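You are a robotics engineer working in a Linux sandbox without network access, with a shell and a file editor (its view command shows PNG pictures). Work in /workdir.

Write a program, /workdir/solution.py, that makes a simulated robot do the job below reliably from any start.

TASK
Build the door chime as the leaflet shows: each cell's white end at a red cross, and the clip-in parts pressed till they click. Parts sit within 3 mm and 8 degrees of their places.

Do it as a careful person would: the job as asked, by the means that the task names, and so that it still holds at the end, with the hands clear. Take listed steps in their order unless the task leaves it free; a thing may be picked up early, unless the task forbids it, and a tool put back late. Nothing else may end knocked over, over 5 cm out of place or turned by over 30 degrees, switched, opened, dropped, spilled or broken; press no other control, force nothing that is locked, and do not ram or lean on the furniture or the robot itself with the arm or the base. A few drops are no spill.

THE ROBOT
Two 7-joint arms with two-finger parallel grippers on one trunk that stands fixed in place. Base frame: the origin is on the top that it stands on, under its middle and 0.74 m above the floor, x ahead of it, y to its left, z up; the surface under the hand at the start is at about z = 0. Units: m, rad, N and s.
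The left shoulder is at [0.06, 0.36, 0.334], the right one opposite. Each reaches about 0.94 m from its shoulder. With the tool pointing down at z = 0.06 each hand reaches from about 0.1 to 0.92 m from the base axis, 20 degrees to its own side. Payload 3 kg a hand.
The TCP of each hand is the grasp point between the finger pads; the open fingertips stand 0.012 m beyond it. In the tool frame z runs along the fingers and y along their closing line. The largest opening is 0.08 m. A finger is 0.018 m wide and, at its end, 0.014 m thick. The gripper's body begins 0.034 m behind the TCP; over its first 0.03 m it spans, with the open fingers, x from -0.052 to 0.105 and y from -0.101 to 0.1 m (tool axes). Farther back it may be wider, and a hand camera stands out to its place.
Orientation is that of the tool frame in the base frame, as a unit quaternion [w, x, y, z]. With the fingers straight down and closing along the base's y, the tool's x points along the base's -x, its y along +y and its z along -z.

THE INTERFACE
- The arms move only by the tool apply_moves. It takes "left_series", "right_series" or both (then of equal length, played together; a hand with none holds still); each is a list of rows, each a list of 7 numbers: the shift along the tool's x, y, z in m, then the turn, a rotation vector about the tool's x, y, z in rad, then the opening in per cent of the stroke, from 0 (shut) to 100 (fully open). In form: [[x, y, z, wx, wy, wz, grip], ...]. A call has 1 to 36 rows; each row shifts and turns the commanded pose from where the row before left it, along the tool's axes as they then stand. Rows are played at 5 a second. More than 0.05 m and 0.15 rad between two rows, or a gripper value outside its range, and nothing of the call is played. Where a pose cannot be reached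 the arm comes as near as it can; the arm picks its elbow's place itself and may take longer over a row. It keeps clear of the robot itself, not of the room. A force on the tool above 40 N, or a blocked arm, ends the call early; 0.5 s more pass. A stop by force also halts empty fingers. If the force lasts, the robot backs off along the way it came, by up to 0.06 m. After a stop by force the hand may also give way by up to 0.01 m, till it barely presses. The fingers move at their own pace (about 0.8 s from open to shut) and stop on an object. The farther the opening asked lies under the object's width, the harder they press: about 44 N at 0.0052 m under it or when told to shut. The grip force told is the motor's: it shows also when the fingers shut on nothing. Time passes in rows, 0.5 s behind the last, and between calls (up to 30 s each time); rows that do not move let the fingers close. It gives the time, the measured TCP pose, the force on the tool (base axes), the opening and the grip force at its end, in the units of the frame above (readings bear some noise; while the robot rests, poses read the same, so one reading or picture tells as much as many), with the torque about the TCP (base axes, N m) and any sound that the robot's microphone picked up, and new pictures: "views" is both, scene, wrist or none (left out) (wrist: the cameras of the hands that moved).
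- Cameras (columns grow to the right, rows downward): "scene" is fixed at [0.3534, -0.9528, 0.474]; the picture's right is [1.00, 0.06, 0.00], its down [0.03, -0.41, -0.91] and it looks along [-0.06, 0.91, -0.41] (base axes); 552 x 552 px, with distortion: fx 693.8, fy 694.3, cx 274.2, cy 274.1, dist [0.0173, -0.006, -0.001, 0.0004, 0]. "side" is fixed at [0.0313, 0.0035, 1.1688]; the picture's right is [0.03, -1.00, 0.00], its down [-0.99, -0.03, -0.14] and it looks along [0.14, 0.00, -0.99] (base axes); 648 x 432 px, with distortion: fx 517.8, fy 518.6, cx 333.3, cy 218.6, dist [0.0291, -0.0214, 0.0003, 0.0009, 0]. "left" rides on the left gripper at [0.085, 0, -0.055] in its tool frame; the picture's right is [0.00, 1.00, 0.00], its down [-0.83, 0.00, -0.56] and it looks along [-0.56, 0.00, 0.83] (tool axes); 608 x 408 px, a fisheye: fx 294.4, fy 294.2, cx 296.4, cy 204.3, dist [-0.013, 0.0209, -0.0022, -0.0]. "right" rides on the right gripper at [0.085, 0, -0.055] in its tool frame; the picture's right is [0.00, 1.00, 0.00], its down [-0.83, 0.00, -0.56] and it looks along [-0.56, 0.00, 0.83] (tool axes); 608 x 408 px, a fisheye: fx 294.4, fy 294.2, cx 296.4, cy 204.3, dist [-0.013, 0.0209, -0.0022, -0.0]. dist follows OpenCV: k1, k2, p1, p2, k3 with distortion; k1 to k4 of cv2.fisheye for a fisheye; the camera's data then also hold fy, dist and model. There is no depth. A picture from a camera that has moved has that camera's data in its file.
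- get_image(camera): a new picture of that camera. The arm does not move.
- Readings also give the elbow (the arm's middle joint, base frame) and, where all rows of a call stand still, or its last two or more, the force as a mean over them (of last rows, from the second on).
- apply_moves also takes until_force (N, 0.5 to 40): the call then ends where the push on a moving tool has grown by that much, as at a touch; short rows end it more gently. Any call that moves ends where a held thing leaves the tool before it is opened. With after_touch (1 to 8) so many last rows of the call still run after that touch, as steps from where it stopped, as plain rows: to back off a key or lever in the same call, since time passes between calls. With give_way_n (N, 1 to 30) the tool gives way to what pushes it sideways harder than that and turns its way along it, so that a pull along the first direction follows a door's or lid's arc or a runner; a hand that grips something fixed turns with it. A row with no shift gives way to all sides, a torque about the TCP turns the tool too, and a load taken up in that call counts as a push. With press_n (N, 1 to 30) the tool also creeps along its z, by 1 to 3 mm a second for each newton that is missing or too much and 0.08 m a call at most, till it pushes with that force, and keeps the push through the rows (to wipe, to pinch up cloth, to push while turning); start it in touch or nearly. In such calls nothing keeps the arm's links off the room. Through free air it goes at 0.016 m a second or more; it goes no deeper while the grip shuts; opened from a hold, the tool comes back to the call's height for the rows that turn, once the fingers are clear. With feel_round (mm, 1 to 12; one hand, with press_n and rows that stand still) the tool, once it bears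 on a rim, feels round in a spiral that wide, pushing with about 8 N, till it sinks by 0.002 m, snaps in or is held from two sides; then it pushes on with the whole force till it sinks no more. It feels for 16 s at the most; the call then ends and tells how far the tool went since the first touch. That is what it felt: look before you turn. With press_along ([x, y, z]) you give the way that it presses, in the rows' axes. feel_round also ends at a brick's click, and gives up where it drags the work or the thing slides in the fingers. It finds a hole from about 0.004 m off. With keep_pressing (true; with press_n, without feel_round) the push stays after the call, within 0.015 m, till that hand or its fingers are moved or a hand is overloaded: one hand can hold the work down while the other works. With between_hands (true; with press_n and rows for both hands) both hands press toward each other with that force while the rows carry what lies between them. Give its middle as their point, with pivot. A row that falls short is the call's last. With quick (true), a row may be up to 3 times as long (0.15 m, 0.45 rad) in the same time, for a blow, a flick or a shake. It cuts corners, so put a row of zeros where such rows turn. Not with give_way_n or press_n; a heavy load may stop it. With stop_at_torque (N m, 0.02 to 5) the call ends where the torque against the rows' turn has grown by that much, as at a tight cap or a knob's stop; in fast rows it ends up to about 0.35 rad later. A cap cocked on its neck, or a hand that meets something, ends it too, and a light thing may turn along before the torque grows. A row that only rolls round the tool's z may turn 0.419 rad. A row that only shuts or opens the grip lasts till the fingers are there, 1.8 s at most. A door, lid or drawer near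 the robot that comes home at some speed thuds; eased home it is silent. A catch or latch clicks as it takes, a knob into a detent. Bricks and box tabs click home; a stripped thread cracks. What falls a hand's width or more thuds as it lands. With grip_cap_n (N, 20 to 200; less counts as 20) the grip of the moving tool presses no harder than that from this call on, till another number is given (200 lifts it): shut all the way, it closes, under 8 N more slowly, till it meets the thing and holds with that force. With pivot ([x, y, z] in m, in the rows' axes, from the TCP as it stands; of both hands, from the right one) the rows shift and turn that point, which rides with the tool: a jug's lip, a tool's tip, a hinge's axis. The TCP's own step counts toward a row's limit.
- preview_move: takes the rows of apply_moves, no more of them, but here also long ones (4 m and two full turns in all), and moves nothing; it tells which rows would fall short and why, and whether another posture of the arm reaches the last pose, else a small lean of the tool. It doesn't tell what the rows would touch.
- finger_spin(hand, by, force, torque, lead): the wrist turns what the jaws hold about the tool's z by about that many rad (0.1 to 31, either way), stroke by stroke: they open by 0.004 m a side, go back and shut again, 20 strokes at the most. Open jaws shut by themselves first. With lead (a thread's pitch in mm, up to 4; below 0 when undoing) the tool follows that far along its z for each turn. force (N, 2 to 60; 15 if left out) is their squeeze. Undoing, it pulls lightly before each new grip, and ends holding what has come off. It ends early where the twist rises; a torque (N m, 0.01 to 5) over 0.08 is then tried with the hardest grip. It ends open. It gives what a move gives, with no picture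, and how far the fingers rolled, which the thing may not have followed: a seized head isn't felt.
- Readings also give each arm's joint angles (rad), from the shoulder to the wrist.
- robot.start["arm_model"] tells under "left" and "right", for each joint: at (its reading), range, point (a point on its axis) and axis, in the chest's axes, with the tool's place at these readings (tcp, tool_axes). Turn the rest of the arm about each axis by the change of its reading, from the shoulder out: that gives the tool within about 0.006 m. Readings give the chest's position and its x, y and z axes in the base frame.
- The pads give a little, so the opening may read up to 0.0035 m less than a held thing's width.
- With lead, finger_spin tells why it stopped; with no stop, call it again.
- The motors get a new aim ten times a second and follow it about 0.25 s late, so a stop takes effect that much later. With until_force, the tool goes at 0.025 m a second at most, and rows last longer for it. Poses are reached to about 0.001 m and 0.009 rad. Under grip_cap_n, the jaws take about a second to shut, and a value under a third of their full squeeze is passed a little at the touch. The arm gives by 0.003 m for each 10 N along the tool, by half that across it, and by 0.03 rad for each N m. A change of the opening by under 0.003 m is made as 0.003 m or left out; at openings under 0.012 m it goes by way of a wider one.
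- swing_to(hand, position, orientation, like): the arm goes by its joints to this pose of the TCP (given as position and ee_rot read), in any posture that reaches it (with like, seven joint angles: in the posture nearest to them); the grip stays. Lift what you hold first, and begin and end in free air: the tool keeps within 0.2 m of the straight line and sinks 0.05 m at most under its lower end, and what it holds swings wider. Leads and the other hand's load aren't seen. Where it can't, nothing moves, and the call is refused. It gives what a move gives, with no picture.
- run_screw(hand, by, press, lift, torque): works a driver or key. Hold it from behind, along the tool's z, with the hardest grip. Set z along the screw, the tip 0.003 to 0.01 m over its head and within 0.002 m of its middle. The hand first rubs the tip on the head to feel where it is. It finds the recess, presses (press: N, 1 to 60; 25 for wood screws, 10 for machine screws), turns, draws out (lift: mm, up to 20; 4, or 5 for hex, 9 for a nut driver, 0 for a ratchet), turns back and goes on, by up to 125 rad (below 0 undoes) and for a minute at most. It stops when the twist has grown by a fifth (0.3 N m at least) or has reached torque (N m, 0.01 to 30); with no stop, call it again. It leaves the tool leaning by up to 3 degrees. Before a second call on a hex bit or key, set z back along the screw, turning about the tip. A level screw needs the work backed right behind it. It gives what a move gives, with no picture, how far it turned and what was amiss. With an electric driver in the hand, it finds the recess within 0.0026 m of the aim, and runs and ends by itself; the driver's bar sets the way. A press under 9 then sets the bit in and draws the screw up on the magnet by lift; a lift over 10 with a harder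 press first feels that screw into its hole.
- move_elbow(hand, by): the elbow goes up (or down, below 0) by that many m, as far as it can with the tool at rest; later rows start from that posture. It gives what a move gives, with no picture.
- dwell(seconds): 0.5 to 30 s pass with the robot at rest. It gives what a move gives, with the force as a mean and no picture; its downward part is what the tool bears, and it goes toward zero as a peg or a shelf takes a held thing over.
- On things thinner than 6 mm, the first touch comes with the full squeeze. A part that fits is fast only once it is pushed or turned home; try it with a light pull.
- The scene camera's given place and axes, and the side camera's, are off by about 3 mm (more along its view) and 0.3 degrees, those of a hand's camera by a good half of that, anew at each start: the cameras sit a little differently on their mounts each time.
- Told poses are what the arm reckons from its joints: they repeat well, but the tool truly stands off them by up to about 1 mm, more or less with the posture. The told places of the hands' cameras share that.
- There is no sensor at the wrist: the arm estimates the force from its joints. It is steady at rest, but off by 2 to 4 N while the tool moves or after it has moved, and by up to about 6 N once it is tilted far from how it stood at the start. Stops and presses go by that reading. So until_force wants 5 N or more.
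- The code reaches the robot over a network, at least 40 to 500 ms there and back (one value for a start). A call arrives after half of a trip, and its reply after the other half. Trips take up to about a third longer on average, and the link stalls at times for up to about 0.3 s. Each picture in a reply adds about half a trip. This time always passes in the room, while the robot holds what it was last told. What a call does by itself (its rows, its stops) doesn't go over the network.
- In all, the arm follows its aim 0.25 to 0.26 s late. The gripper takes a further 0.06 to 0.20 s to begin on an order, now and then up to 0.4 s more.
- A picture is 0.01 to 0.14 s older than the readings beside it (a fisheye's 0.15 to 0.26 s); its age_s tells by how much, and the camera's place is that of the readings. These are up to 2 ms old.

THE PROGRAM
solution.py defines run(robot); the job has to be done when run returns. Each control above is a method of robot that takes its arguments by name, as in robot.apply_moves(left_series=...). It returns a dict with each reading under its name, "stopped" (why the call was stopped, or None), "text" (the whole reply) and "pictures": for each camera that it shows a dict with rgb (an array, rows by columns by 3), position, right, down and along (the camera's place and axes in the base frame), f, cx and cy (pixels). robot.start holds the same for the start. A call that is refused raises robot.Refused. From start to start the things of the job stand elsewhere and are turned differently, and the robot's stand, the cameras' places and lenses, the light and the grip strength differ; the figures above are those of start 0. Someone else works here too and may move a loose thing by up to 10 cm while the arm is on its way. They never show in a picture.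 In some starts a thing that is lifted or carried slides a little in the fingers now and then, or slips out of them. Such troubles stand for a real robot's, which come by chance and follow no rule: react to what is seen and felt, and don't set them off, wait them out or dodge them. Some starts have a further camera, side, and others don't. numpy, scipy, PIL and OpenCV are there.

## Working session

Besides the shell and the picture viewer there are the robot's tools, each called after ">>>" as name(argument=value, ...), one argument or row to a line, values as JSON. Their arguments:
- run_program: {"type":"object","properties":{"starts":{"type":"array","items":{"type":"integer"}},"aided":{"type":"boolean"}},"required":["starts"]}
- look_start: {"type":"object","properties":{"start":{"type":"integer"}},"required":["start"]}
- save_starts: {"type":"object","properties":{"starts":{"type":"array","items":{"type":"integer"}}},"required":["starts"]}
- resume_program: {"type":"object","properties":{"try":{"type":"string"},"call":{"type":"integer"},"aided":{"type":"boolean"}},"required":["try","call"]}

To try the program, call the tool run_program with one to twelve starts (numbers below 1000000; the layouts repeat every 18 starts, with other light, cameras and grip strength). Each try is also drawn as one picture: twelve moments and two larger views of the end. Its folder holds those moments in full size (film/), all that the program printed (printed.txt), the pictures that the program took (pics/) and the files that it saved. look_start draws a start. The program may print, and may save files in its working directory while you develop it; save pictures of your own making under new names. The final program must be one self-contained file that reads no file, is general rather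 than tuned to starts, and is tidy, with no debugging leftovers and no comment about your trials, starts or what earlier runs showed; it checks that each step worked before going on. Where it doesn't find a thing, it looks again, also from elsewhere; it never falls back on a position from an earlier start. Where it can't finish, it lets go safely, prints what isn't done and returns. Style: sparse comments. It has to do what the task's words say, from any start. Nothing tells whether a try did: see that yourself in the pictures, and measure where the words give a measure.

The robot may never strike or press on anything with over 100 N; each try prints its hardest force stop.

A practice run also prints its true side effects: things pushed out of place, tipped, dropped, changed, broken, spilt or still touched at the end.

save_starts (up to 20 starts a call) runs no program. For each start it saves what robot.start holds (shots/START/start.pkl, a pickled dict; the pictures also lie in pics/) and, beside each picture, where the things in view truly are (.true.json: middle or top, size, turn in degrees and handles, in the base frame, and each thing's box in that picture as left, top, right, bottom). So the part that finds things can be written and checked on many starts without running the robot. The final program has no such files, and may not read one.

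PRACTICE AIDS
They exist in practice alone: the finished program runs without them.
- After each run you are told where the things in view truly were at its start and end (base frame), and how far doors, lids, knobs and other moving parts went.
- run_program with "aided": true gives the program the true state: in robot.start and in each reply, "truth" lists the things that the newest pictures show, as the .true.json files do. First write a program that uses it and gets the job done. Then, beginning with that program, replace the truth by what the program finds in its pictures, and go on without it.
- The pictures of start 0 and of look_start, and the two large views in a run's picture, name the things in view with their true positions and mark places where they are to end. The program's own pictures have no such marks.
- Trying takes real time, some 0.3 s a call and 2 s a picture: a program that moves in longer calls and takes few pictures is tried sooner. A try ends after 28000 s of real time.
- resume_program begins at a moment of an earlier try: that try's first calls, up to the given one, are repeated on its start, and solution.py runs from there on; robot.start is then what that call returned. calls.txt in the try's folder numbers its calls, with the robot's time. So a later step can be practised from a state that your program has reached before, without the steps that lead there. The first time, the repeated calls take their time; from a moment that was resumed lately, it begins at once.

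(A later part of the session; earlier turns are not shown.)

```bash
cd /workdir; sed -n 1,300p src/j_work.py
```

```text
# ---------------------------------------------------------------- looking about

CLOSE = ((0.16, 0), (0.21, 0), (0.2, 25), (0.2, -20), (0.22, 50), (0.28, 0), (0.3, 30), (0.3, 55), (0.3, -20), (0.42, 20))
WIDE = ((0.3, 25), (0.3, 0), (0.3, 55), (0.42, 20), (0.45, 0), (0.4, -10))
ACROSS = ((0.22, 0), (0.22, 50), (0.28, 0), (0.3, 55), (0.24, 35), (0.24, -20), (0.3, 20), (0.42, 20))
OVERVIEW = ((0.57, 0.47, 0.46, 10), (0.28, 0.47, 0.41, 34), (0.28, 0.15, 0.41, 34), (0.57, 0.15, 0.46, 10))
NEARLY_STILL = (3 * MM, 3 * MM, 0.5 * MM, FIXED, FIXED, 0.02)


def aimed(point, distance, lean, yaw):
    """The tool's pose at which its camera looks at a point from that distance."""
    axes = yawed(yaw, rot(lean * DEG * EY) @ DOWN)
    return frame(point - axes @ (CAMERA[:3, 3] + distance * CAMERA[:3, 2]), axes)


def heading(tool):
    return np.arctan2(-tool[0, 1], tool[1, 1])


def levelled(kind, pose, like):
    """The pose, lying as flat and as high as the other one."""
    up = up_axis(like)
    axes = Rotation.align_vectors([like[:3, :3] @ up], [pose[:3, :3] @ up])[0].as_matrix() @ pose[:3, :3]
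    return frame(np.r_[apply(pose, kind.centre)[:2], apply(like, kind.centre)[2]] - axes @ kind.centre, axes)


class Scout(Bench):
    """Takes the cameras about and keeps the bench up to date."""

    def park(self, arm):
        if not arm.parked():
            arm.swing_clear(self.room(arm), [arm.parking])

    def allows(self, arm, tool):
        """Whether the robot would let the tool go to a pose close to its body, and above it."""
        self.park(self.other(arm))
        return all("no clear posture" not in arm.preview([shifted(tool, height * EZ)]) for height in (0, RISE))

    def go(self, arm, goal, rise=0.0):
        self.park(self.other(arm))
        return arm.travel(self.room(arm), goal, rise)

    def look(self, point, stances=CLOSE, unlike=(), arms=None, across=None):
        """A view of a point from one of the stances (distance, lean), from another side than the given views.

        across: the frame of a bar, across whose length the camera is to look."""
        def fresh(tool, view):
            if across is not None:
                return np.linalg.norm(np.cross(sight_plane(tool @ CAMERA, across), sight_plane(view.pose, across))) > 0.42
            return gap(tool, view.tool)[1] > 1.0 and (len(unlike) > 1 or abs(np.sin(heading(tool) - heading(view.tool))) > 0.6)

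        def outlooks():
            hand = hand_boxes(0.08)
            turns = (0, 30, -30, 60, -60, 90, -90, 135, -135, 180) if across is None else (0, 180, 30, -30, 150, -150, 55, -55, 125, -125)
            for (distance, lean), arm in itertools.product(stances, arms or self.arms_for(point)):
                room, away = self.room(arm, planning=True), point - arm.chain.base[:3, 3]
                handy = np.arctan2(away[1], away[0]) if arm.parked() else heading(arm.pose)
                handy = handy if across is None else heading(across) + np.pi * (np.floor((handy - heading(across)) / np.pi) + 0.5)
                for turn in np.radians(turns):
                    tool = aimed(point, distance, lean, handy + turn)
                    if (all(fresh(tool, view) for view in unlike) and room.tool_gaps(tool[None], hand)[0] > 0.02
                            and entries(room, tool, 0.0, hand, easy=True)):
                        yield arm, tool
                        break
        for arm, tool in itertools.islice(outlooks(), 3):
            with contextlib.suppress(Trouble):
                arm.opening = 0.08
                return self.go(arm, tool)
        raise Trouble("no camera can be brought there")

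    def overview(self, arm, shift):
        """Views of this arm's half of the table from high up."""
        views, side = [], np.sign(arm.chain.base[1, 3])
        for x, y, distance, lean in OVERVIEW:
            with contextlib.suppress(Trouble):
                views.append(self.go(arm, aimed(np.array([x, side * y, 0]) + shift, distance, lean, 0)))
        return views

    def survey(self):
        for arm in self.arms:
            arm.draw_back()
        taken = {arm: [] for arm in self.arms[::-1]}
        for shift in ((0, 0, 0), (-0.04, 0.12, 0), (-0.04, -0.12, 0)):
            for arm in taken:
                taken[arm] += self.overview(arm, shift)
            views = sum(taken.values(), [])
            self.plate, self.leaflet = (find_plate(views), find_leaflet(views)) if views else (None, None)
            if self.plate is not None and self.leaflet is not None:
                break
        else:
            raise Trouble("the back plate or the leaflet is not to be seen")
        for arm in self.arms:
            self.tune(arm)
            for view in taken[arm]:
                view.mount = arm.mount
        leaflet = find_leaflet(views)
        self.leaflet = self.leaflet if leaflet is None else leaflet
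        self.chart_table(views)

    def tune(self, arm):
        """Finds how the camera really sits on this hand."""
        views = []
        for _ in range(3):
            with contextlib.suppress(Trouble):
                views.append(self.look(self.plate[:3, 3], ((0.2, 0), (0.24, 15), (0.28, 0), (0.3, 30)), views, [arm]))
        if len(views) > 1:
            arm.mount, self.plate = calibrate(views, self.plate, self.scene()[1:])

    def follow_plate(self, view, far=False):
        """The plate lies loose on its mat, so it is measured anew, with the parts that sit in it."""
        riders = [(kind.shape, seat) for kind, seat in self.seated if kind not in BARS]
        others = self.scene()[1 + len(riders):]
        for attempt in range(2 + far):
            pose = self.plate if attempt < 2 else find_moved_plate(view, self.plate)
            sigma, reaches = (ON_TABLE, (24, 12, 6, 3, 2)) if attempt else (NEARLY_STILL, (5, 3, 2))
            for _ in range(4):
                last, (pose, quality) = pose, fit([view], PLATE, pose, others, sigma, reaches, riders=riders)
                if gap(last, pose)[0] < MM:
                    break
            note('plate', step_between(self.plate, pose), quality)
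            if quality > 0.4:
                self.plate = frame((*pose[:2, 3], PLATE_TOP), yawed(np.arctan2(pose[1, 0], pose[0, 0])))
                return
        raise Trouble("the back plate is not where it was")

    def look_again(self, place):
        """Takes in what has changed round a place where something went wrong."""
        view = self.look(place * [1, 1, 0], WIDE)
        if np.linalg.norm((place - self.plate[:3, 3])[:2]) < 0.13:
            self.follow_plate(view, far=True)
        self.notice([view], anything=True)

    def search(self, kind, near):
        """Looks for a part: round where it was last seen, then at unknown small things, then all over the table."""
        ring = [near + 0.13 * np.array([np.cos(angle), np.sin(angle), 0]) for angle in YAWS[::4]]
        looks = [(near, WIDE), (near, CLOSE)] + [(place, WIDE) for place in ring]
        looks += [(boxes.centres[0] * [1, 1, 0], CLOSE) for boxes in self.clutter if boxes.halves.max() < 0.06 and self.clearances(boxes.centres)[0] > 0]
        looks += [(self.plate[:3, 3] + (x, y, 0), WIDE) for y in (0, 0.28, 0.52, -0.28, -0.52) for x in (-0.13, 0.08, 0.3)]
        views = []
        for place, stances in looks:
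            with contextlib.suppress(Trouble):
                views.append(self.look(place, stances, views[-1:] if stances is CLOSE else ()))
                self.notice(views[-1:])
                if kind in BARS:
                    self.notice_fallen_bar(views[-1], kind, place)
            if kind not in self.missing():
                return
        raise Trouble(f"no {kind.name} is to be seen")

    def locate(self, view, part):
        """Measures a part that lies about where it was seen last; tells whether it is there."""
        kind = part.kind
        if part.on_edge:
            chart = Chart(part.pose @ inverse(under_top(kind)), 0.125, 0.25 * MM)
            quality, top = find_top([view], kind, chart, np.arange(-3, 3.1, 0.25), self.scene(part), np.abs(chart.offsets[..., 1]) < 0.016)
            pose, found = top @ under_top(kind), quality > 0.3
        else:
            pose, quality = fit([view], kind.shape, part.pose, self.scene(part), ON_TABLE if part.fallen else part.sigma, (8, 4, 2))
            found = quality > 0.5
        note('locate', step_between(part.pose, pose), quality)
        if found:
            part.pose = pose
        return found or part.fallen

    def inspect_bar(self, part):
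        """Measures a bar: in one view if it stands as it stood, else in several views across it. Tells whether it is there."""
        if part.on_edge and part.sigma is ON_TABLE and self.locate(self.look(part.centre, CLOSE[2:]), part):
            return True
        kind, scene, views = part.kind, self.scene(part), []
        best = (0.3, levelled_about(part.centre, part.pose[:3, 0]))
        with contextlib.suppress(Trouble):
            while len(views) < 2 or (len(views) < 4 and best[0] > 0.4):
                views.append(self.look(best[1][:3, 3], ACROSS, views[-2:], across=best[1]))
                best = max(best, spot_bar(views[-1], kind, best[1][:3, 3], scene, self.worth_a_look), key=lambda option: option[0])
                note('bar', best[0], best[1][:3, 3], heading(best[1]) / DEG)
                pose = bar_pose(views, kind, best[1], scene) if len(views) > 1 else None
                if pose is not None:
                    part.pose, part.sigma = pose, ASKEW
                    note('bar pose', part.centre, np.arctan2(*part.pose[1::-1, 0]) / DEG, part.pose[2, 0] / DEG, part.pose[2, 2])
                    return True
        return False

    def inspect(self, part):
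        """Makes sure how a part lies, or forgets it."""
        views, place, seen = [], part.centre, False
        if part.kind in BARS:
            part.checked = part.checked or self.inspect_bar(part)
        while len(views) < 3 and not part.checked and part in self.loose and part.kind not in BARS:
            views.append(self.look(place, CLOSE, views))
            self.notice(views[-1:])
            sighting = self.recognise(views, part.kind.paint, place, part) if part in self.loose else None
            note('inspect', part.kind.name, sighting and (sighting.kind.name, up_axis(sighting.pose), sighting.quality, sighting.match, sighting.lead, sighting.sigma is ASKEW))
            if sighting:
                part.kind, part.pose, part.sigma, seen = sighting.kind, sighting.pose, sighting.sigma, True
                part.checked, place = sighting.lead > 0.04 and len(views) > (sighting.sigma is ASKEW), part.centre
            part.checked |= seen and len(views) == 3 and part in self.loose
        if part.checked:
            self.clutter = [boxes for boxes in self.clutter if boxes.distances(part.centre[None]).min() > 0]
        else:
            self.loose = [other for other in self.loose if other is not part]
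            self.last_seen[part.kind] = place
            self.refuted.append(place)
            raise Trouble(f"the {part.kind.name} is not where it was")


# ---------------------------------------------------------------- the work

IN_FINGERS = (2 * MM, 0.5 * MM, FIXED, FIXED, FIXED, 0.004)
PUSHES = (15, 26, 37, 40)
NEARLY_HOME, ON_RIM = 2.5 * MM, 4.5 * MM
RETRIES = np.array([(0, 0, 0), (0, 0, 0), (0, -0.7, 0), (0, 0.7, 0), (0, -1.3, 0), (0, 1.3, 0), (-1.4, 0, 0), (1.4, 0, 0)]) * MM


class Builder(Scout):
    """Picks, puts and presses."""

    def pick(self, arm, part, grip, exactly=False):
        arm.opening, planned = grip.opening, part.pose
        self.last_aim = (arm, planned @ grip.pose)
        view = self.go(arm, planned @ grip.pose, part.headroom(planned @ grip.pose))
        part.checked = False
        if not self.locate(view, part) or np.dot(gap(planned, part.pose), (1, 0.04)) > 8 * MM:
            raise Trouble(f"the {part.kind.name} is not where it was")
        goal = part.pose @ grip.pose
        to_table = goal[2, 3] < FINGERTIP + MM
        arm.lower(shifted(goal, 4 * MM * EZ * to_table))
        if to_table and gap(arm.pose, goal)[0] < 6.5 * MM:
            arm.glide(line(arm.pose, goal, 0.5 * MM))
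        note('at part', step_between(goal, arm.pose))
        if gap(arm.pose, goal)[0] > 2.5 * MM:
            raise Trouble(f"the fingers met something on their way to the {part.kind.name}")
        arm.opening = 0.0
        view = arm.glide([arm.pose], look=exactly and part.kind not in BARS)
        note('width', arm.width - grip.width)
        widest = grip.width + 2 * MM if self.on_plate(part.centre) else grip.span + 1.5 * MM
        if not grip.least < arm.width < widest:
            arm.rise(part.headroom(arm.pose), grip.opening)
            raise Trouble(f"the fingers did not get the {part.kind.name}")
        self.loose.remove(part)
        arm.held, part.jammed = part, False
        hold = inverse(part.pose) @ arm.pose
        part.in_hand = part.shown = inverse(squared(part.kind, hold, grip.across) if arm.width < grip.width + 2 * MM else hold)
        if view:
            self.check_hold(part, view, 2 * MM)
        if arm.play(line(arm.pose, shifted(arm.pose, RISE * EZ), 0.03, ease=True))["stopped"]:
            if self.still_holds(arm):
                arm.lower(goal)
                self.let_go(arm, grip.opening)
            raise Trouble(f"the {part.kind.name} did not come along")

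    def check_hold(self, part, view, play):
        """Makes sure that the held part shows between the pads where it showed last."""
        pose, quality = fit([view], part.kind.shape, view.tool @ part.in_hand, self.scene(part), IN_FINGERS, (8, 4, 2), view.tool[:3, :3])
        last, part.shown = part.shown, inverse(view.tool) @ pose
        note('hold', step_between(last, part.shown), quality)
        if quality < 0.45 - 0.1 * part.setbacks or gap(last, part.shown)[0] > play + 0.5 * MM * part.setbacks:
            raise Trouble(f"the {part.kind.name} has slid in the fingers")

    def let_go(self, arm, opening, look=False):
        part, arm.held = arm.held, None
        part.pose = arm.pose @ part.in_hand
        self.loose.append(part)
        return arm.rise(part.headroom(arm.pose), opening, look)

    def carry(self, arm, pose):
        """Brings the held part over a pose, and gives the view there."""
        self.last_aim = (arm, pose @ inverse(arm.held.in_hand))
        return self.go(arm, self.last_aim[1], RISE)

    def put(self, arm, pose, opening):
        part = arm.held
        self.carry(arm, pose)
        goal = pose @ inverse(part.in_hand)
        arm.lower(goal)
        note('put', step_between(goal, arm.pose))
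        as_planned = arm.pose[2, 3] - goal[2, 3] < 3 * MM
        if arm.pose[2, 3] - goal[2, 3] > 12 * MM or (part.on_edge and not as_planned):
            raise Trouble(f"the {part.kind.name} met something on its way down")
        self.let_go(arm, opening)
        part.pose, part.sigma, part.checked = levelled(part.kind, part.pose, pose), ON_TABLE, as_planned and not part.fallen

    def hand_over(self, giver, move):
        """The move's arm takes a bar by its faces out of the hand that holds it by its edges."""
        taker, part, kind, side = move.arm, giver.held, giver.held.kind, np.sign(giver.chain.base[1, 3])
        self.go(giver, frame((0.36, 0, 0.28), rot(-side * 50 * DEG * EX) @ DOWN))
        hold = frame((0.035, 0, kind.centre[2] - kind.seat_height))
        tool = giver.pose @ frame(apply(part.in_hand, kind.centre), np.c_[-EX, side * EZ, side * EY]) @ hold
        taker.opening = 0.03
        taker.travel(self.room(taker), tool @ frame(-0.08 * EZ))
        taker.play(line(taker.pose, tool, 0.005), until_force=10)
        note('taker', step_between(tool, taker.pose))
        if gap(taker.pose, tool)[0] < 2.5 * MM:
            taker.opening = 0.0
            taker.play([taker.pose])
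        note('taker', taker.width, giver.width)
        if not 0.5 * MM < taker.width < 5 * MM:
            taker.leave(0.03)
            raise Trouble(f"the {kind.name} did not pass from hand to hand")
```

```bash
cd /workdir; sed -n 300,560p src/j_work.py; cat exp/log.py exp/e12.py exp/e13.py
```

```text
            raise Trouble(f"the {kind.name} did not pass from hand to hand")
        giver.held, taker.held = None, part
        part.in_hand, part.sigma = inverse(frame(kind.centre, move.grip.pose[:3, :3]) @ hold), ASKEW
        giver.leave(0.05)

    def push(self, arm, kind, home, forces, limit):
        """Pushes down ever harder till the part clicks, is down, or proves to stand higher than the limit.

        home: the tool's pose once all is in. Tells how far above that the tool is."""
        arm.clicked = False
        for force in forces:
            depth = force / 2500
            arm.lower(shifted(home, -depth * EZ), force, depth + 7 * MM if force < PUSHES[-1] else 0.0)
            height = arm.pose[2, 3] - home[2, 3]
            note('push', force, step_between(home, arm.pose), arm.clicked)
            if arm.clicked or not (-3 if kind.clips else 1.2) * MM < height < limit:
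                break
        return 0.0 if arm.clicked else height

    def insert(self, arm, move):
        """Takes the held part down into its seat; tells how far above home it is then."""
        part, kind = arm.held, arm.held.kind
        view = self.carry(arm, shifted(move.pose, kind.let_go * EZ))
        for offset in RETRIES:
            if kind not in BARS:
                self.check_hold(part, view, MM)
            self.follow_plate(view)
            home = self.plate @ move.seat @ inverse(part.in_hand) @ frame(offset)
            if kind.let_go:
                arm.lower(shifted(home, kind.let_go * EZ), 7, 6 * MM)
                note('bar down', step_between(home, arm.pose))
                height = arm.pose[2, 3] - home[2, 3]
            else:
                height = self.push(arm, kind, home, PUSHES[:1 if move.seat[2, 2] < 0.999 else 3], NEARLY_HOME)
            if height < max(ON_RIM, kind.let_go + 3 * MM):
                return height
            view = arm.rise(0.02, look=True)
        raise Trouble(f"the {kind.name} does not go into its place")

    def reach_in(self, tools):
        """Brings shut fingers over one of the tool poses, which are in the plate's frame; gives the arm, and that pose in the room."""
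        hand = hand_boxes(0.0)
        for arm in self.arms_for(self.plate[:3, 3]):
            room = self.room(arm, planning=True)
            for tool in sorted(tools, key=lambda tool: gap(arm.pose, self.plate @ tool)[1]):
                near = shifted(self.plate @ tool, 3 * MM * EZ)
                if room.tool_gaps(near[None], hand)[0] > 0.5 * MM and entries(room, near, 0.03, hand):
                    arm.opening = 0.0
                    self.follow_plate(self.go(arm, near, 0.03))
                    return arm, self.plate @ tool
        raise Trouble("no hand gets at the part in the plate")

    def press(self, kind, spot):
        """Presses on a part's top with shut fingers; tells how far above home it is then."""
        arm, tool = self.reach_in([spot @ frame((kind.top + FINGERTIP) * EZ, yawed(yaw, DOWN)) for yaw in YAWS[::3]])
        height = self.push(arm, kind, tool, PUSHES[:3 + kind.clips], ON_RIM + MM * kind.clips)
        arm.rise(0.03)
        return height

    def nudge(self, kind, seat, side):
        """Pushes one end of a bar, which lies on its stop, back to where it belongs."""
        beyond = (side * (kind.body[0] + 0.024), 0, kind.top - 5 * MM + FINGERTIP)
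        arm, tool = self.reach_in([seat @ frame(beyond, yawed(yaw, DOWN)) for yaw in (0, np.pi)])
        arm.lower(tool)
        start = arm.pose
        arm.play(line(start, shifted(tool, -0.0147 * side * (self.plate @ seat)[:3, 0]), 0.002), until_force=7)
        note('nudge', side, step_between(tool, start), step_between(tool, arm.pose))
        arm.glide(line(arm.pose, start))
        arm.rise(0.03)

    def press_home(self, kind, seat):
        """Presses a part, or a bar at both mounts; tells how far from home it is at worst."""
        if kind not in BARS:
            return self.press(kind, seat)
        for _ in range(3):
            heights = {side: self.press(kind, seat @ frame(side * 0.047 * EX)) for side in (1, -1)}
            if max(heights.values()) < NEARLY_HOME:
                break
            self.nudge(kind, seat, max(heights, key=heights.get))
        return max(heights.values(), key=abs)

    def settle(self, part, place, home=False):
        """Counts a part that stands in its seat as fitted, once it is pressed home."""
        seat = min((place @ twin for twin in part.kind.twins), key=lambda seat: gap(self.plate @ seat, part.pose)[1])
        self.loose.remove(part)
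        self.seated.append((part.kind, seat))
        height = 0.0
        try:
            height = 0.0 if home else self.press_home(part.kind, seat)
            if abs(height) > NEARLY_HOME:
                raise Trouble(f"the {part.kind.name} is not home")
        except Trouble:
            self.seated.pop()
            self.loose.append(part)
            part.pose, part.sigma = self.plate @ seat, ASKEW
            part.checked = part.kind in BARS and height > -NEARLY_HOME and part.setbacks < 3
            part.jammed = height > NEARLY_HOME and not part.checked
            raise

    def in_seat(self, part, place):
        pose, play = self.plate @ place, (15 if part.kind in BARS else 3) * MM
        offset = (part.centre - apply(pose, part.kind.centre)) * [1, 1, 0.5]
        return np.linalg.norm(offset) < play and turn_between(part.kind, pose, part.pose) < 8 * DEG

    def set_down(self, arm):
        """Puts what the hand holds on the table; if that can't be done well, as gently as it can."""
        part, opening = arm.held, min(arm.width + 0.012, 0.08)
        now = arm.pose @ part.in_hand
        places = Planner(self, part).puts(arm, arm.pose, inverse(part.in_hand), opening, up_axis(now))
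        back = [part.pose @ frame(aside * MM * EY) for aside in ((0, 1.5, -1.5, 3, -3) if part.on_edge else (0,))]
        for pose in itertools.chain(back * (part.sigma is ON_TABLE), itertools.islice(places, 0, 30, 12)):
            with contextlib.suppress(Trouble):
                return self.put(arm, pose, opening)
            if not self.still_holds(arm):
                return None
            arm.back_off(self.room(arm), EZ, RISE)
        spot = self.spots(self.room(arm), now[:3, 3])[0]
        with contextlib.suppress(Trouble):
            low = arm.boxes()[1].carried(arm.pose[None]).lowest().min()
            self.go(arm, shifted(arm.pose, (spot - now[:3, 3]) * [1, 1, 0] + (3 * MM - low) * EZ), RISE)
        arm.lower(shifted(arm.pose, -arm.boxes()[1].carried(arm.pose[None]).lowest().min() * EZ))
        return self.let_go(arm, opening)

    def still_holds(self, arm):
        if arm.held and arm.width < (0.1 if arm.held.kind in BARS else 5) * MM:
            self.last_seen[arm.held.kind], arm.held = arm.pose[:3, 3] * [1, 1, 0], None
        return arm.held is not None

    def free_hands(self):
        """After a trouble: gets each hand off whatever it touches, and empties it."""
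        for arm in self.arms:
            if not arm.parked() or arm.held:
                arm.play([arm.pose])
                self.still_holds(arm)
                if arm.pose[2, 3] < 0.09:
                    arm.rise(RISE)
                if self.still_holds(arm):
                    part = arm.held
                    self.set_down(arm)
                    part.checked = False

    def make_room(self, part, place):
        """Takes another part that lies close to that place out of the way."""
        for other in sorted(self.loose, key=lambda other: other.distance(place)):
            if other is not part and other.kind not in BARS and other.distance(place) < 0.1:
                self.inspect(other)
                planner = Planner(self, other)
                planner.spots = [spot for spot in planner.spots if np.linalg.norm(spot - place) > 0.16]
                move = planner.aside()
                if move:
                    self.pick(move.arm, other, move.grip)
                    return self.put(move.arm, move.pose, move.grip.opening)
        part.checked = False
        raise Trouble(f"no way to bring the {part.kind.name} to its place")

    def choose(self, kind, place):
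        """The handiest part of that kind, or one that may have been taken for another; failing that, it searches."""
        def candidates():
            return [part for part in self.loose if part.kind is kind or (part.kind.paint == kind.paint and not part.checked)]
        if not candidates() or (kind in self.missing() and kind in self.last_seen):
            try:
                self.search(kind, self.last_seen.setdefault(kind, self.plate[:3, 3]))
            finally:
                del self.last_seen[kind]
        return min(candidates(), key=lambda part: (
            part.kind is not kind, not self.in_seat(part, place), part.setbacks // 3, not part.checked,
            min(arm.strain(part.centre) + 0.3 * arm.parked() for arm in self.arms)))

    def plan(self, part, place, shunned):
        """The part's next move; where there is none, room is made for one."""
        for avoided, easy in [(shunned, True), (shunned, False), ((), False)][:2 + bool(shunned)]:
            planner = Planner(self, part, avoided, easy)
            move = planner.toward(place)
            if move:
                return move
        return self.make_room(part, part.centre if planner.last_moves else (self.plate @ place)[:3, 3])

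    def advance(self, kind, place, shunned):
        """Makes one move toward a step of the leaflet; tells whether the step is done."""
        part = self.choose(kind, place)
        part.setbacks += 1
        self.inspect(part)
        if part.kind is not kind:
            return False
        if self.in_seat(part, place) and not part.jammed:
            self.settle(part, place)
            return True
        beside = [other.kind for other in self.loose if other.distance(part.centre) < (0.04 if part.on_edge else 0.07)]
        if kind is LONG_BAR and SHORT_BAR in beside and part.setbacks % 2:
            self.install(*STEPS[-1])  # The leaflet leaves the order of the bars free.
            return False
        move = self.plan(part, place, shunned)
        if move is None:
            return False
        note('move', kind.name, move.arm.side, part.centre, up_axis(part.pose), '->', move.pose[:3, 3], up_axis(move.pose), move.seat is not None, move.then is not None)
        self.pick(move.arm, part, move.grip, exactly=move.seat is not None)
        if move.then:
            self.hand_over(move.arm, move.then)
            move = move.then
        if move.seat is None:
            self.put(move.arm, move.pose, move.grip.opening)
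        else:
            height = self.insert(move.arm, move)
            view = self.let_go(move.arm, move.grip.width + 4 * MM, look=kind is CELL)
            if view and not (self.locate(view, part) and self.in_seat(part, place)):
                raise Trouble("the cell does not lie as it should")
            self.settle(part, place, move.arm.clicked if kind.clips else abs(height) < 1.2 * MM)
        part.setbacks -= 1
        return move.seat is not None

    def install(self, kind, place):
        shunned, troubles, self.refuted = [], 0, []
        for _ in range(40):
            self.last_aim = None
            try:
                if self.advance(kind, place, shunned):
                    return
            except Trouble as trouble:
                print(f"{trouble}; trying again")
                troubles += 1
                if troubles > 14:
                    raise
                aim = self.last_aim
                shunned += [aim] if aim else []
                with contextlib.suppress(Trouble):
                    self.free_hands()
                    if aim and kind not in self.missing():
                        self.look_again(aim[1][:3, 3])
        raise Trouble(f"the {kind.name} does not get to its place")

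    def steps_left(self):
        return [(kind, place) for kind, place in STEPS if all(gap(place, seat)[0] > MM for _, seat in self.seated)]

    def withdraw(self):
        with contextlib.suppress(Trouble):
            self.free_hands()
        for arm in self.arms:
            with contextlib.suppress(Trouble):
                self.park(arm)


def run(robot):
    builder = Builder(robot)
    try:
        builder.survey()
        while builder.steps_left():
            builder.install(*builder.steps_left()[0])
        print("The door chime is built.")
    except Trouble as trouble:
        left = ", ".join(kind.name for kind, _ in builder.steps_left())
        print(f"Stopped, as {trouble}. Not fitted: {left}.")
    builder.withdraw()


import pickle, time, os
np.set_printoptions(precision=2, suppress=True, linewidth=200)
_log = open('log.txt', 'w', buffering=1); _clock = [0.0]; _count = [0]; _t0 = time.time(); B = [None]
def _show(a):
    if isinstance(a, np.ndarray) and a.shape == (6,): return '[%s mm | %s deg]' % (' '.join('%.1f' % v for v in a[:3] * 1e3), ' '.join('%.1f' % v for v in a[3:] / DEG))
    if isinstance(a, np.ndarray) and a.shape == (3,): return '(%s)' % ' '.join('%.0f' % v for v in a) if np.abs(a).sum() == 1 else '(%s mm)' % ' '.join('%.1f' % v for v in a * 1e3)
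    if isinstance(a, (float, np.floating)): return '%.3g' % a
    if isinstance(a, tuple): return '<' + ' '.join(map(_show, a)) + '>'
    return str(a)
def note(*a):
    print('%6.1f' % _clock[0], *map(_show, a), file=_log)
_print = print
def print(*a, **k):
    _print(*a, **k)
    if 'file' not in k: note('PRINT', *a)
_snap = Arm.view
def _view(self, reply):
    view = _snap(self, reply); b = B[0]
    if not os.environ.get('NOSAVE'):
      with open('v%03d.pkl' % _count[0], 'wb') as f:
        pickle.dump(dict(image=view.image.clip(0, 255).astype(np.uint8), focal=view.focal, centre=view.centre, dist=view.dist, tool=view.tool, tcp=self.pose, angles=self.angles, mount=view.mount, width=self.width, side=self.side,
                         held=self.held and (self.held.kind.name, self.held.in_hand), plate=b.plate, loose=[(p.kind.name, p.pose) for p in b.loose], seated=[(k.name, s) for k, s in b.seated], leaflet=b.leaflet), f)
    note('  [v%03d] %s real %.0f cpu %.0f' % (_count[0], self.side, time.time() - _t0, time.process_time())); _count[0] += 1
    return view
Arm.view = _view
_take = Arm.take
def _taken(self, reply):
    _clock[0] = reply['clock']
    if reply.get('stopped') or reply.get('heard'):
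        note('   stop:', reply.get('stopped'), '| heard:', reply.get('heard'), '| F', np.array(reply[self.side + '_ft_force']).round(1).tolist(), 'z %.1f w %.1f' % (reply[self.side + '_position'][2] * 1e3, reply[self.side + '_width'] * 1e3))
    return _take(self, reply)
Arm.take = _taken
_init = Bench.__init__
def _made(self, robot):
    B[0] = self; _init(self, robot)
Bench.__init__ = _made
def _logged(cls, name):
    inner = getattr(cls, name)
    def outer(self, *a, **k):
        t = time.process_time()
        try:
            result = inner(self, *a, **k)
        except Trouble as trouble:
            note('    !', name, 'raised', trouble); raise
        if time.process_time() - t > 3 and cls is Planner or name in ('swing',): note('    .', name, getattr(self, 'side', ''), 'cpu', time.process_time() - t, result is not False)
        return result
    setattr(cls, name, outer)
for _c, _n in ((Arm, 'swing_clear'), (Arm, 'travel'), (Planner, 'toward'), (Scout, 'look'), (Scout, 'search'), (Builder, 'set_down')): _logged(_c, _n)
_sc = Arm.swing_clear
def _swing_clear(self, room, goals):
    state = dict(side=self.side, angles=self.angles, pose=self.pose, room=room, goals=goals, boxes=self.boxes())
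    try:
        return _sc(self, room, goals)
    except Trouble:
        state['room'] = dict(detail=vars(room.detail), bulk=vars(room.bulk), other=room.other); state['boxes'] = [vars(b) for b in state['boxes']]
        pickle.dump(state, open('noway%04d.pkl' % _clock[0], 'wb')); note('    noway goals', len(goals), self.angles.round(2).tolist(), self.pose[:3, 3]); raise
Arm.swing_clear = _swing_clear


TO_DROP = {}
_glide = Arm.glide
def _glide2(self, poses, look=False, **options):
    kind = self.held and self.held.kind
    if kind in TO_DROP and options.get('quick'):
        share = TO_DROP.pop(kind); poses = list(poses)
        count = int(round(share * len(poses)))
        if count: _glide(self, poses[:count], False, **options)
        note('FORCED DROP', kind.name, share, self.pose[:3, 3])
        self.opening = min(self.width + 0.012, 0.08); self.play([self.pose] * 2)
        self.opening = 0.0; self.play([self.pose])
        raise Trouble('forced drop')
    return _glide(self, poses, look, **options)
Arm.glide = _glide2

def run(robot):
    rng = np.random.default_rng(int(abs(robot.start['left_position'][0]) * 1e5) + 1)
    TO_DROP[BARS[rng.integers(2)]] = rng.random()
    if rng.random() < 0.6: TO_DROP[CELL] = rng.random()
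    builder = Builder(robot); given_up = []
    try:
        builder.survey()
        for i, (kind, place) in enumerate(STEPS):
            if any(p is place for k, p in builder.steps_left()):
                try:
                    builder.install(kind, place)
                except Trouble as trouble:
                    print('GAVE UP', i, trouble)
                    builder.free_hands()
        print('left:', [k.name for k, p in builder.steps_left()])
    except Trouble as trouble:
        print('stopped', trouble)
    builder.withdraw()


class Enough(Exception): pass
RNG = [None]; RACK = {}; LIMIT = [0]
def _insert(self, arm, move):
    part = arm.held; rng = RNG[0]; kind = part.kind
    if _clock[0] > LIMIT[0]:
        note('CYCLE DONE (last)')
    else:
        note('CYCLE DONE')
    for _ in range(8):
        s = rng.uniform(0.0, 0.95)
        at = RACK[kind] + (move.pose[:3, 3] - RACK[kind]) * s + rng.normal(0, 0.015, 3); at[2] = rng.uniform(0.06, 0.13)
        pose = frame(at, yawed(rng.normal(0, 0.35), move.pose[:3, :3]))
        try:
            self.go(arm, pose @ inverse(part.in_hand)); break
        except Trouble as trouble:
            note('no drop place', trouble)
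            if not self.still_holds(arm): raise
    note('FORCED DROP', kind.name, s, arm.pose[:3, 3])
    arm.opening = 0.015; arm.play([arm.pose] * 2)
    arm.opening = 0.0; arm.play([arm.pose])
    if _clock[0] > LIMIT[0]: raise Enough
    raise Trouble('forced drop')
Builder.insert = _insert
_adv = Builder.advance
def _advance(self, kind, place, shunned):
    if _clock[0] > LIMIT[0] + 70: raise Enough
    return _adv(self, kind, place, shunned)
Builder.advance = _advance
_rep = Arm.take
def _take3(self, reply):
    if reply.get('pictures') and reply.get('truth'):
        for t in reply['truth']:
            if 'tone bar' in t['name']: note('      truth', {k: v for k, v in t.items() if k != 'box'})
    return _rep(self, reply)
Arm.take = _take3

def run(robot):
    RNG[0] = np.random.default_rng(int(abs(robot.start['left_position'][0]) * 1e5) + 1)
    builder = Builder(robot)
    try:
        builder.survey()
        for part in builder.loose: RACK[part.kind] = part.centre
        for step, limit in ((13, 420), (12, 760)):
            LIMIT[0] = limit
            try:
                builder.install(*STEPS[step])
            except Enough:
                builder.free_hands()
                if STEPS[step][0] in builder.missing():
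                    with contextlib.suppress(Trouble):
                        builder.inspect(builder.choose(*STEPS[step]))
            except Trouble as trouble:
                print('GAVE UP', step, trouble)
                builder.free_hands()
    except Trouble as trouble:
        print('stopped', trouble)
```

```bash
cd /workdir; cat lb.sh; ls runs | tail -15; ./lb.sh 024_start100 760 860 | cut -c1-220 | head -120
```

```text
#!/bin/bash
# lb.sh RUN from to
grep -v "\. swing\|refused\|! travel\|! swing\|truth" runs/$1/log.txt | awk -v a=${2:-0} -v b=${3:-9999} '$1>=a && $1<=b' | sed -e 's/; the commanded[^[]*//' -e 's/stop: stopped in row \([0-9]*\) ([a-z]* hand):/stop r\1/' -e 's/ real [0-9]* cpu [0-9]*//' -e 's/the force on the tool //' | awk '/\[v[0-9]+\]/{v=$2 substr($3,1,1); next}{print $0, v; v=""}' | cut -c1-${W:-150}
023_start85
023_start87
023_start89
024_start100
024_start101
024_start90
024_start91
024_start92
024_start93
024_start94
024_start95
024_start96
024_start97
024_start98
024_start99
 777.5 spot 0.821 (420.6 -23.8 20.0 mm) 134 [v074]r
 780.8 bar 0.782 (392.2 -13.8 20.0 mm) 134 [v075]r
 787.0 bar 0.792 (404.6 1.3 20.0 mm) 136 [v076]r
 787.0    measured 0.923 <(415.9 -22.4 2.9 mm) 0.631 0.00212> 
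 787.0 bar pose (416.8 -22.9 1.5 mm) 136 0 0 
 787.0 move long tone bar left (416.8 -22.9 1.5 mm) (0 1 0) -> (194.7 -30.1 18.0 mm) (0 0 1) False True 
 811.0 locate [1.0 -1.4 0.0 mm | 0.0 0.0 -0.1 deg] 0.946 [v077]l
 816.2 at part [0.7 0.3 3.2 mm | -0.1 0.1 -0.0 deg] 
 816.2 PRINT the fingers met something on their way to the long tone bar; trying again 
 826.2 bar 0.771 (391.5 -14.4 20.0 mm) 134 [v079]l
 832.5 bar 0.793 (405.1 -0.4 20.0 mm) 136 [v080]l
 832.5    measured 0.922 <(416.7 -22.9 3.4 mm) 0.59 0.00173> 
 832.5 bar pose (417.1 -23.0 1.5 mm) 136 0 0 
 832.5 move long tone bar right (417.1 -23.0 1.5 mm) (0 1 0) -> (194.7 -30.1 18.0 mm) (0 0 1) False True 
 846.6     noway goals 0 [-0.88, -0.45, -0.01, -2.2, -0.01, 1.75, 0.01] (320.0 -686.7 460.2 mm) 
 846.6 PRINT no way for the right arm; trying again 
```

```bash
cd /workdir; cat dev.py; cat show2.py; cat fb4.py; ls runs/024_start100 | head -20
```

```text
import glob,os,pickle,sys
_g={}
def load_src(parts='abcdefghijkl'):
    code=''.join(open(f).read() for f in sorted(glob.glob('/workdir/src/*.py')) if os.path.basename(f)[0] in parts)
    open('/tmp/S.py','w').write(code)
    sys.path.insert(0,'/tmp'); sys.dont_write_bytecode=True
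    import S; return S
S=load_src()
globals().update({k:v for k,v in vars(S).items() if not k.startswith('__')})
def pic(f):
    d=pickle.load(open(f,'rb')); return list(d['pictures'].values())[0]
def save(f,im): cv2.imwrite(f,np.ascontiguousarray(np.clip(im,0,255).astype(np.uint8)[...,::-1]))
def draw(view,items,k=3,centre=None,size=(200,150),gamma=0.8,raw=False):
    """items: (outline,pose)"""
    if centre is None: x0,y0,size=0,0,view.image.shape[1::-1]
    else: x0,y0=int(centre[0]-size[0]/2),int(centre[1]-size[1]/2)
    M=np.array([[k,0,-x0*k+(k-1)/2],[0,k,-y0*k+(k-1)/2]],float)
    im=cv2.warpAffine(view.image,M,(int(size[0]*k),int(size[1]*k)),flags=cv2.INTER_CUBIC)
    im=(255*(np.clip(im,0,255)/255)**gamma).astype(np.uint8)
    for o,pose in items:
        p=view.project(apply(pose,o.points))@M[:,:2].T+M[:,2]
        ok=np.ones(len(p),bool) if raw else (np.abs(o.misfit(pose))<1)&(o.strength>0.2)
        for q,g in zip(p,ok): cv2.circle(im,(int(q[0]*16),int(q[1]*16)),14,(0,255,255) if g else (255,0,255),-1,cv2.LINE_AA,4)
    return im
def grid(ims,n):
    ims=list(ims)
    while len(ims)%n: ims.append(ims[0]*0)
    return np.vstack([np.hstack(ims[i:i+n]) for i in range(0,len(ims),n)])
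np.set_printoptions(precision=2,suppress=True,linewidth=160)
def loadv(f):
    d=pickle.load(open(f,'rb')); v=View.__new__(View); v.image=d['image'].astype(np.float32)
    for k in ('focal','centre','dist','tool','mount'): setattr(v,k,d[k])
    v.hand=hand_shape(d['width']); v.d=d; return v
KINDS={k.name:k for k in KIT}
def scene_of(v,skip=None):
    d=v.d; L=[(PLATE,d['plate'])]+[(KINDS[n].shape,d['plate']@s) for n,s in d['seated']]+[(KINDS[n].shape,p) for i,(n,p) in enumerate(d['loose']) if i!=skip]
    return L
def overlay(v,shape,poses,others,k=4,size=(130,110)):
    c=v.project(apply(poses[0],shape.middle)); out=[draw(v,[],k,c,size,0.6)]
    for p in poses:
        o=Outline(v,shape,p,others,3.0); o.search(p,2); out.append(draw(v,[(o,p)],k,c,size,0.6))
    return out
def mm(s): return '[%s | %s]'%(' '.join('%5.1f'%x for x in s[:3]*1e3),' '.join('%5.1f'%x for x in s[3:]/DEG))
from dev import *
import sys
ims=[]
for a in sys.argv[1:]:
    run,fs=a.split(':')
    for f in fs.split(','):
        v=loadv(f'runs/{run.replace("s","_start")}/v{int(f):03d}.pkl'); im=draw(v,[],1,gamma=0.9); cv2.putText(im,run+' '+f,(5,25),0,.8,(0,255,255),2); ims.append(im)
save('v/a.png',grid(ims,3))
from fb3 import *
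import S
S.note=lambda *a: print('     ',a)
for run,fs,k,near in CASES:
    kind=BARS[k]; vs=[loadv(f'runs/023_start{run}/v{f:03d}.pkl') for f in fs]; t=time.time(); scene=sc(vs[0],kind)
    top=max([spot_bar(v,kind,np.array(near),scene,lambda p:True) for v in vs],key=lambda o:o[0])[1]
    n=[sight_plane(v.pose,top) for v in vs]
    p=bar_pose(vs,kind,top,scene); print(run,fs,'cross %.2f'%np.linalg.norm(np.cross(*n)),desc(kind,p),'t %.1f'%(time.time()-t))
calls.txt
film
film.png
log.txt
noway0714.pkl
noway0749.pkl
noway0846.pkl
pics
printed.txt
solution.py
v000.pkl
v001.pkl
v002.pkl
v003.pkl
v004.pkl
v005.pkl
v006.pkl
v007.pkl
v008.pkl
v009.pkl
```

```bash
cd /workdir; python - <<'E'
from dev import *
import glob
for run in ('100','90'):
    fs=sorted(glob.glob(f'runs/024_start{run}/v*.pkl'))
    v=loadv(fs[-1]); print(run,'leaflet',v.d['leaflet'][:3,3]*1e3,np.degrees(np.arctan2(v.d['leaflet'][1,0],v.d['leaflet'][0,0])),'plate',v.d['plate'][:3,3]*1e3)
E
grep -n "leaflet" runs/024_start100/log.txt | head; tail -30 runs/024_start100/calls.txt | cut -c1-200; cat runs/024_start100/printed.txt | tail -20; ls runs/024_start100/pics | head; ls runs/024_start100/pics | wc -l
```

```text
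100 leaflet [ 488.67 -116.36    0.  ] -85.0 plate [244.73 -29.97   7.  ]
90 leaflet [496.89  22.89   0.  ] -92.0 plate [244.25  20.39   7.  ]
263 766.2 s swing_to
264 768.2 s swing_to
265 770.3 s swing_to
266 772.0 s swing_to
267 774.1 s swing_to
268 776.1 s swing_to
269 777.5 s apply_moves
270 780.8 s apply_moves
271 787.0 s apply_moves
272 793.4 s apply_moves
273 795.6 s swing_to
274 797.5 s swing_to
275 799.5 s swing_to
276 801.3 s swing_to
277 803.5 s swing_to
278 811.0 s apply_moves
279 814.0 s apply_moves
280 816.2 s apply_moves
281 817.2 s apply_moves
282 818.5 s apply_moves
283 820.3 s apply_moves
284 826.2 s apply_moves
285 832.5 s apply_moves
286 838.9 s apply_moves
287 840.9 s swing_to
288 842.6 s swing_to
289 844.3 s swing_to
290 846.6 s swing_to
291 850.4 s apply_moves
292 853.5 s apply_moves
forced drop; trying again
forced drop; trying again
forced drop; trying again
forced drop; trying again
forced drop; trying again
the fingers met something on their way to the short tone bar; trying again
forced drop; trying again
forced drop; trying again
forced drop; trying again
forced drop; trying again
the fingers met something on their way to the long tone bar; trying again
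no way for the right arm; trying again
000_left.json
000_left.png
000_right.json
000_right.png
000_scene.json
000_scene.png
000_side.json
000_side.png
006_right.json
006_right.png
172
```

View /workdir/runs/024_start100/film.png

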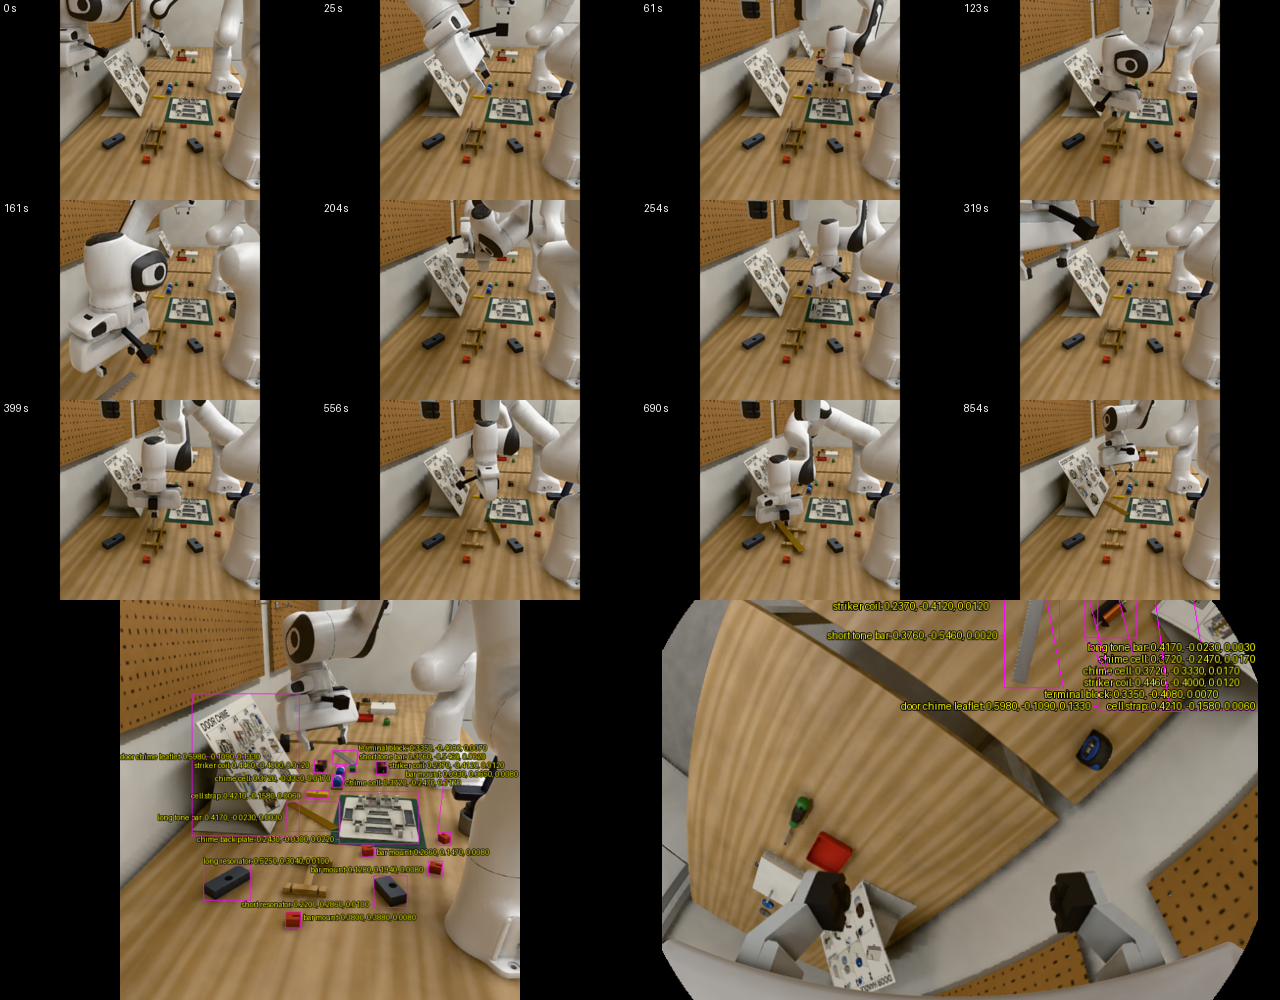

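```bash
cd /workdir; ls runs/024_start100/pics | sed 's/.*\.\(.*\..*\)/\1/' | grep -c true; python - <<'E'
from dev import *
import glob
fs=sorted(glob.glob('runs/024_start100/v*.pkl'))
L=loadv(fs[-1]).d['leaflet']
ims=[]
for f in fs:
    v=loadv(f)
    pts=apply(L,np.c_[np.linspace(-0.21,0.21,15),np.zeros(15),np.zeros(15)])
    px=v.project(pts); ok=v.covers(px)
    if ok.sum()>=5:
        # profile of whiteness across the foot
        ys=np.arange(-0.03,0.04,0.001)
        P=apply(L,np.stack(np.meshgrid(np.linspace(-0.2,0.2,41),ys,0),-1)[:,:,0])
        px=v.project(P); cov=v.covers(px)
        w=v.sample(px,v.wood[...,None].repeat(3,2))[...,0]
        out=[]
        for sl in (slice(0,10),slice(15,26),slice(31,41)):
            c=cov[:,sl].all(0)
            if c.sum()>2:
                prof=w[:,sl][:,c].mean(1); k=np.argmax(np.convolve(prof,[-1]*4+[1]*4,'same')[4:-4])+4
                out.append('%5.0f(%.1f)'%(ys[k]*1e3,prof[k-4:k].mean()-prof[k:k+4].mean()))
            else: out.append('    -     ')
        print(f[-7:-4],*out)
E
grep -n "\[v0" runs/024_start100/log.txt | awk '{print $2,$3}' | tr '\n' ' '
```

```text
0
000    -4(0.9)    -5(0.9)    -5(0.9)
001    -2(0.9)    -3(0.7)    -3(0.3)
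002    -2(0.2)    -2(0.9)    -3(0.9)
003    -3(0.9)    -4(0.9)    -4(0.9)
004    -2(0.8)    -2(0.9)     -     
005    -1(0.9)    -2(0.9)     -     
006     1(0.9)   -19(0.1)     0(0.9)
007    -1(0.9)    -1(0.9)    -1(0.9)
008     2(0.8)     0(0.8)     0(0.1)
009     -          0(1.0)     0(0.1)
011    -1(0.2)     0(0.8)     -     
013    -2(0.5)    -2(0.7)    -4(0.5)
014   -23(0.2)     2(0.9)     -     
016     0(0.9)    -1(0.9)    -2(0.9)
017   -25(0.1)   -10(0.2)     -     
018     1(0.7)   -26(0.0)   -26(0.0)
020    -2(0.8)    -2(0.9)    -2(0.9)
022    -2(0.9)    -4(0.9)     -     
025     1(0.7)     0(0.9)    -1(0.8)
026    -2(0.8)    -3(0.9)     -     
027   -17(0.3)     1(0.5)    -1(0.4)
028   -14(0.3)    -6(0.1)     -     
029     2(0.6)    -1(0.9)    -4(0.6)
030    -2(0.9)    -3(0.4)   -26(0.0)
032     0(0.4)     0(0.9)    -3(0.8)
033     1(0.3)     0(0.9)    -1(0.9)
034   -15(0.5)     -          -     
035   -17(0.2)     0(0.9)     -     
036   -19(0.2)     0(0.9)     0(0.9)
037     1(0.9)     0(1.0)     -     
038    -3(0.9)    -3(0.9)    -4(0.9)
040   -12(0.2)   -25(0.7)     -     
041     1(0.3)   -25(0.2)    -1(0.6)
042    -3(1.0)     -          -     
043   -19(0.4)    -3(0.9)     -     
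045    -1(0.3)    -2(0.9)     -     
046    -6(0.2)     1(0.9)     -     
047     0(0.9)     -          -     
048    -3(0.9)    -3(0.9)     -     
050     -        -16(0.0)    -1(0.9)
051    -5(0.8)    -5(0.7)   -17(0.2)
052     -          -         -3(0.9)
054     -          -         -2(0.9)
055     2(0.8)     -          -     
057   -15(0.4)     2(0.2)     -     
058   -15(0.5)     -          -     
059   -20(0.4)    -1(0.9)     -     
060     0(0.6)     -          -     
062     2(0.6)     1(0.9)    -1(0.6)
063   -16(0.3)    -1(0.4)     -     
065     2(0.9)     1(1.0)     -     
067     3(0.5)     3(0.9)     -     
068   -25(0.2)     0(0.8)     -     
070    -2(0.9)    -3(0.9)    -3(0.9)
072    -1(0.9)     0(0.7)     -     
073    -3(0.9)    -4(0.8)   -24(0.5)
074    22(0.7)    13(0.6)     4(0.6)
075    24(0.7)    -4(0.2)   -17(0.7)
076    22(0.7)    13(0.4)     5(0.7)
077    29(0.6)    16(0.5)     9(0.9)
078    25(0.7)    15(0.3)     -     
079    18(0.4)    15(0.5)     9(0.8)
080    22(0.7)    14(0.6)     5(0.7)
081    26(0.6)    15(0.4)     -     
9.9 [v000] 11.7 [v001] 14.0 [v002] 15.8 [v003] 23.4 [v004] 25.1 [v005] 27.5 [v006] 29.3 [v007] 39.4 [v008] 42.6 [v009] 45.1 [v010] 60.6 [v011] 63.2 [v012] 67.2 [v013] 98.3 [v014] 110.4 [v015] 123.5 [v016] 129.0 [v017] 132.6 [v018] 138.0 [v019] 143.4 [v020] 152.6 [v021] 160.7 [v022] 165.7 [v023] 170.4 [v024] 192.7 [v025] 199.4 [v026] 225.0 [v027] 230.7 [v028] 238.9 [v029] 241.7 [v030] 248.2 [v031] 254.5 [v032] 260.2 [v033] 266.7 [v034] 279.0 [v035] 302.1 [v036] 305.1 [v037] 310.4 [v038] 326.9 [v039] 338.4 [v040] 361.4 [v041] 366.7 [v042] 385.9 [v043] 392.3 [v044] 404.3 [v045] 430.8 [v046] 433.9 [v047] 439.7 [v048] 456.0 [v049] 474.4 [v050] 482.5 [v051] 487.0 [v052] 494.7 [v053] 505.0 [v054] 514.0 [v055] 525.8 [v056] 537.8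 [v057] 543.3 [v058] 550.7 [v059] 556.2 [v060] 562.1 [v061] 576.8 [v062] 582.2 [v063] 586.0 [v064] 602.8 [v065] 618.2 [v066] 629.7 [v067] 649.0 [v068] 652.6 [v069] 658.6 [v070] 686.6 [v071] 699.1 [v072] 705.1 [v073] 777.5 [v074] 780.8 [v075] 787.0 [v076] 811.0 [v077] 820.3 [v078] 826.2 [v079] 832.5 [v080] 850.4 [v081] 
```

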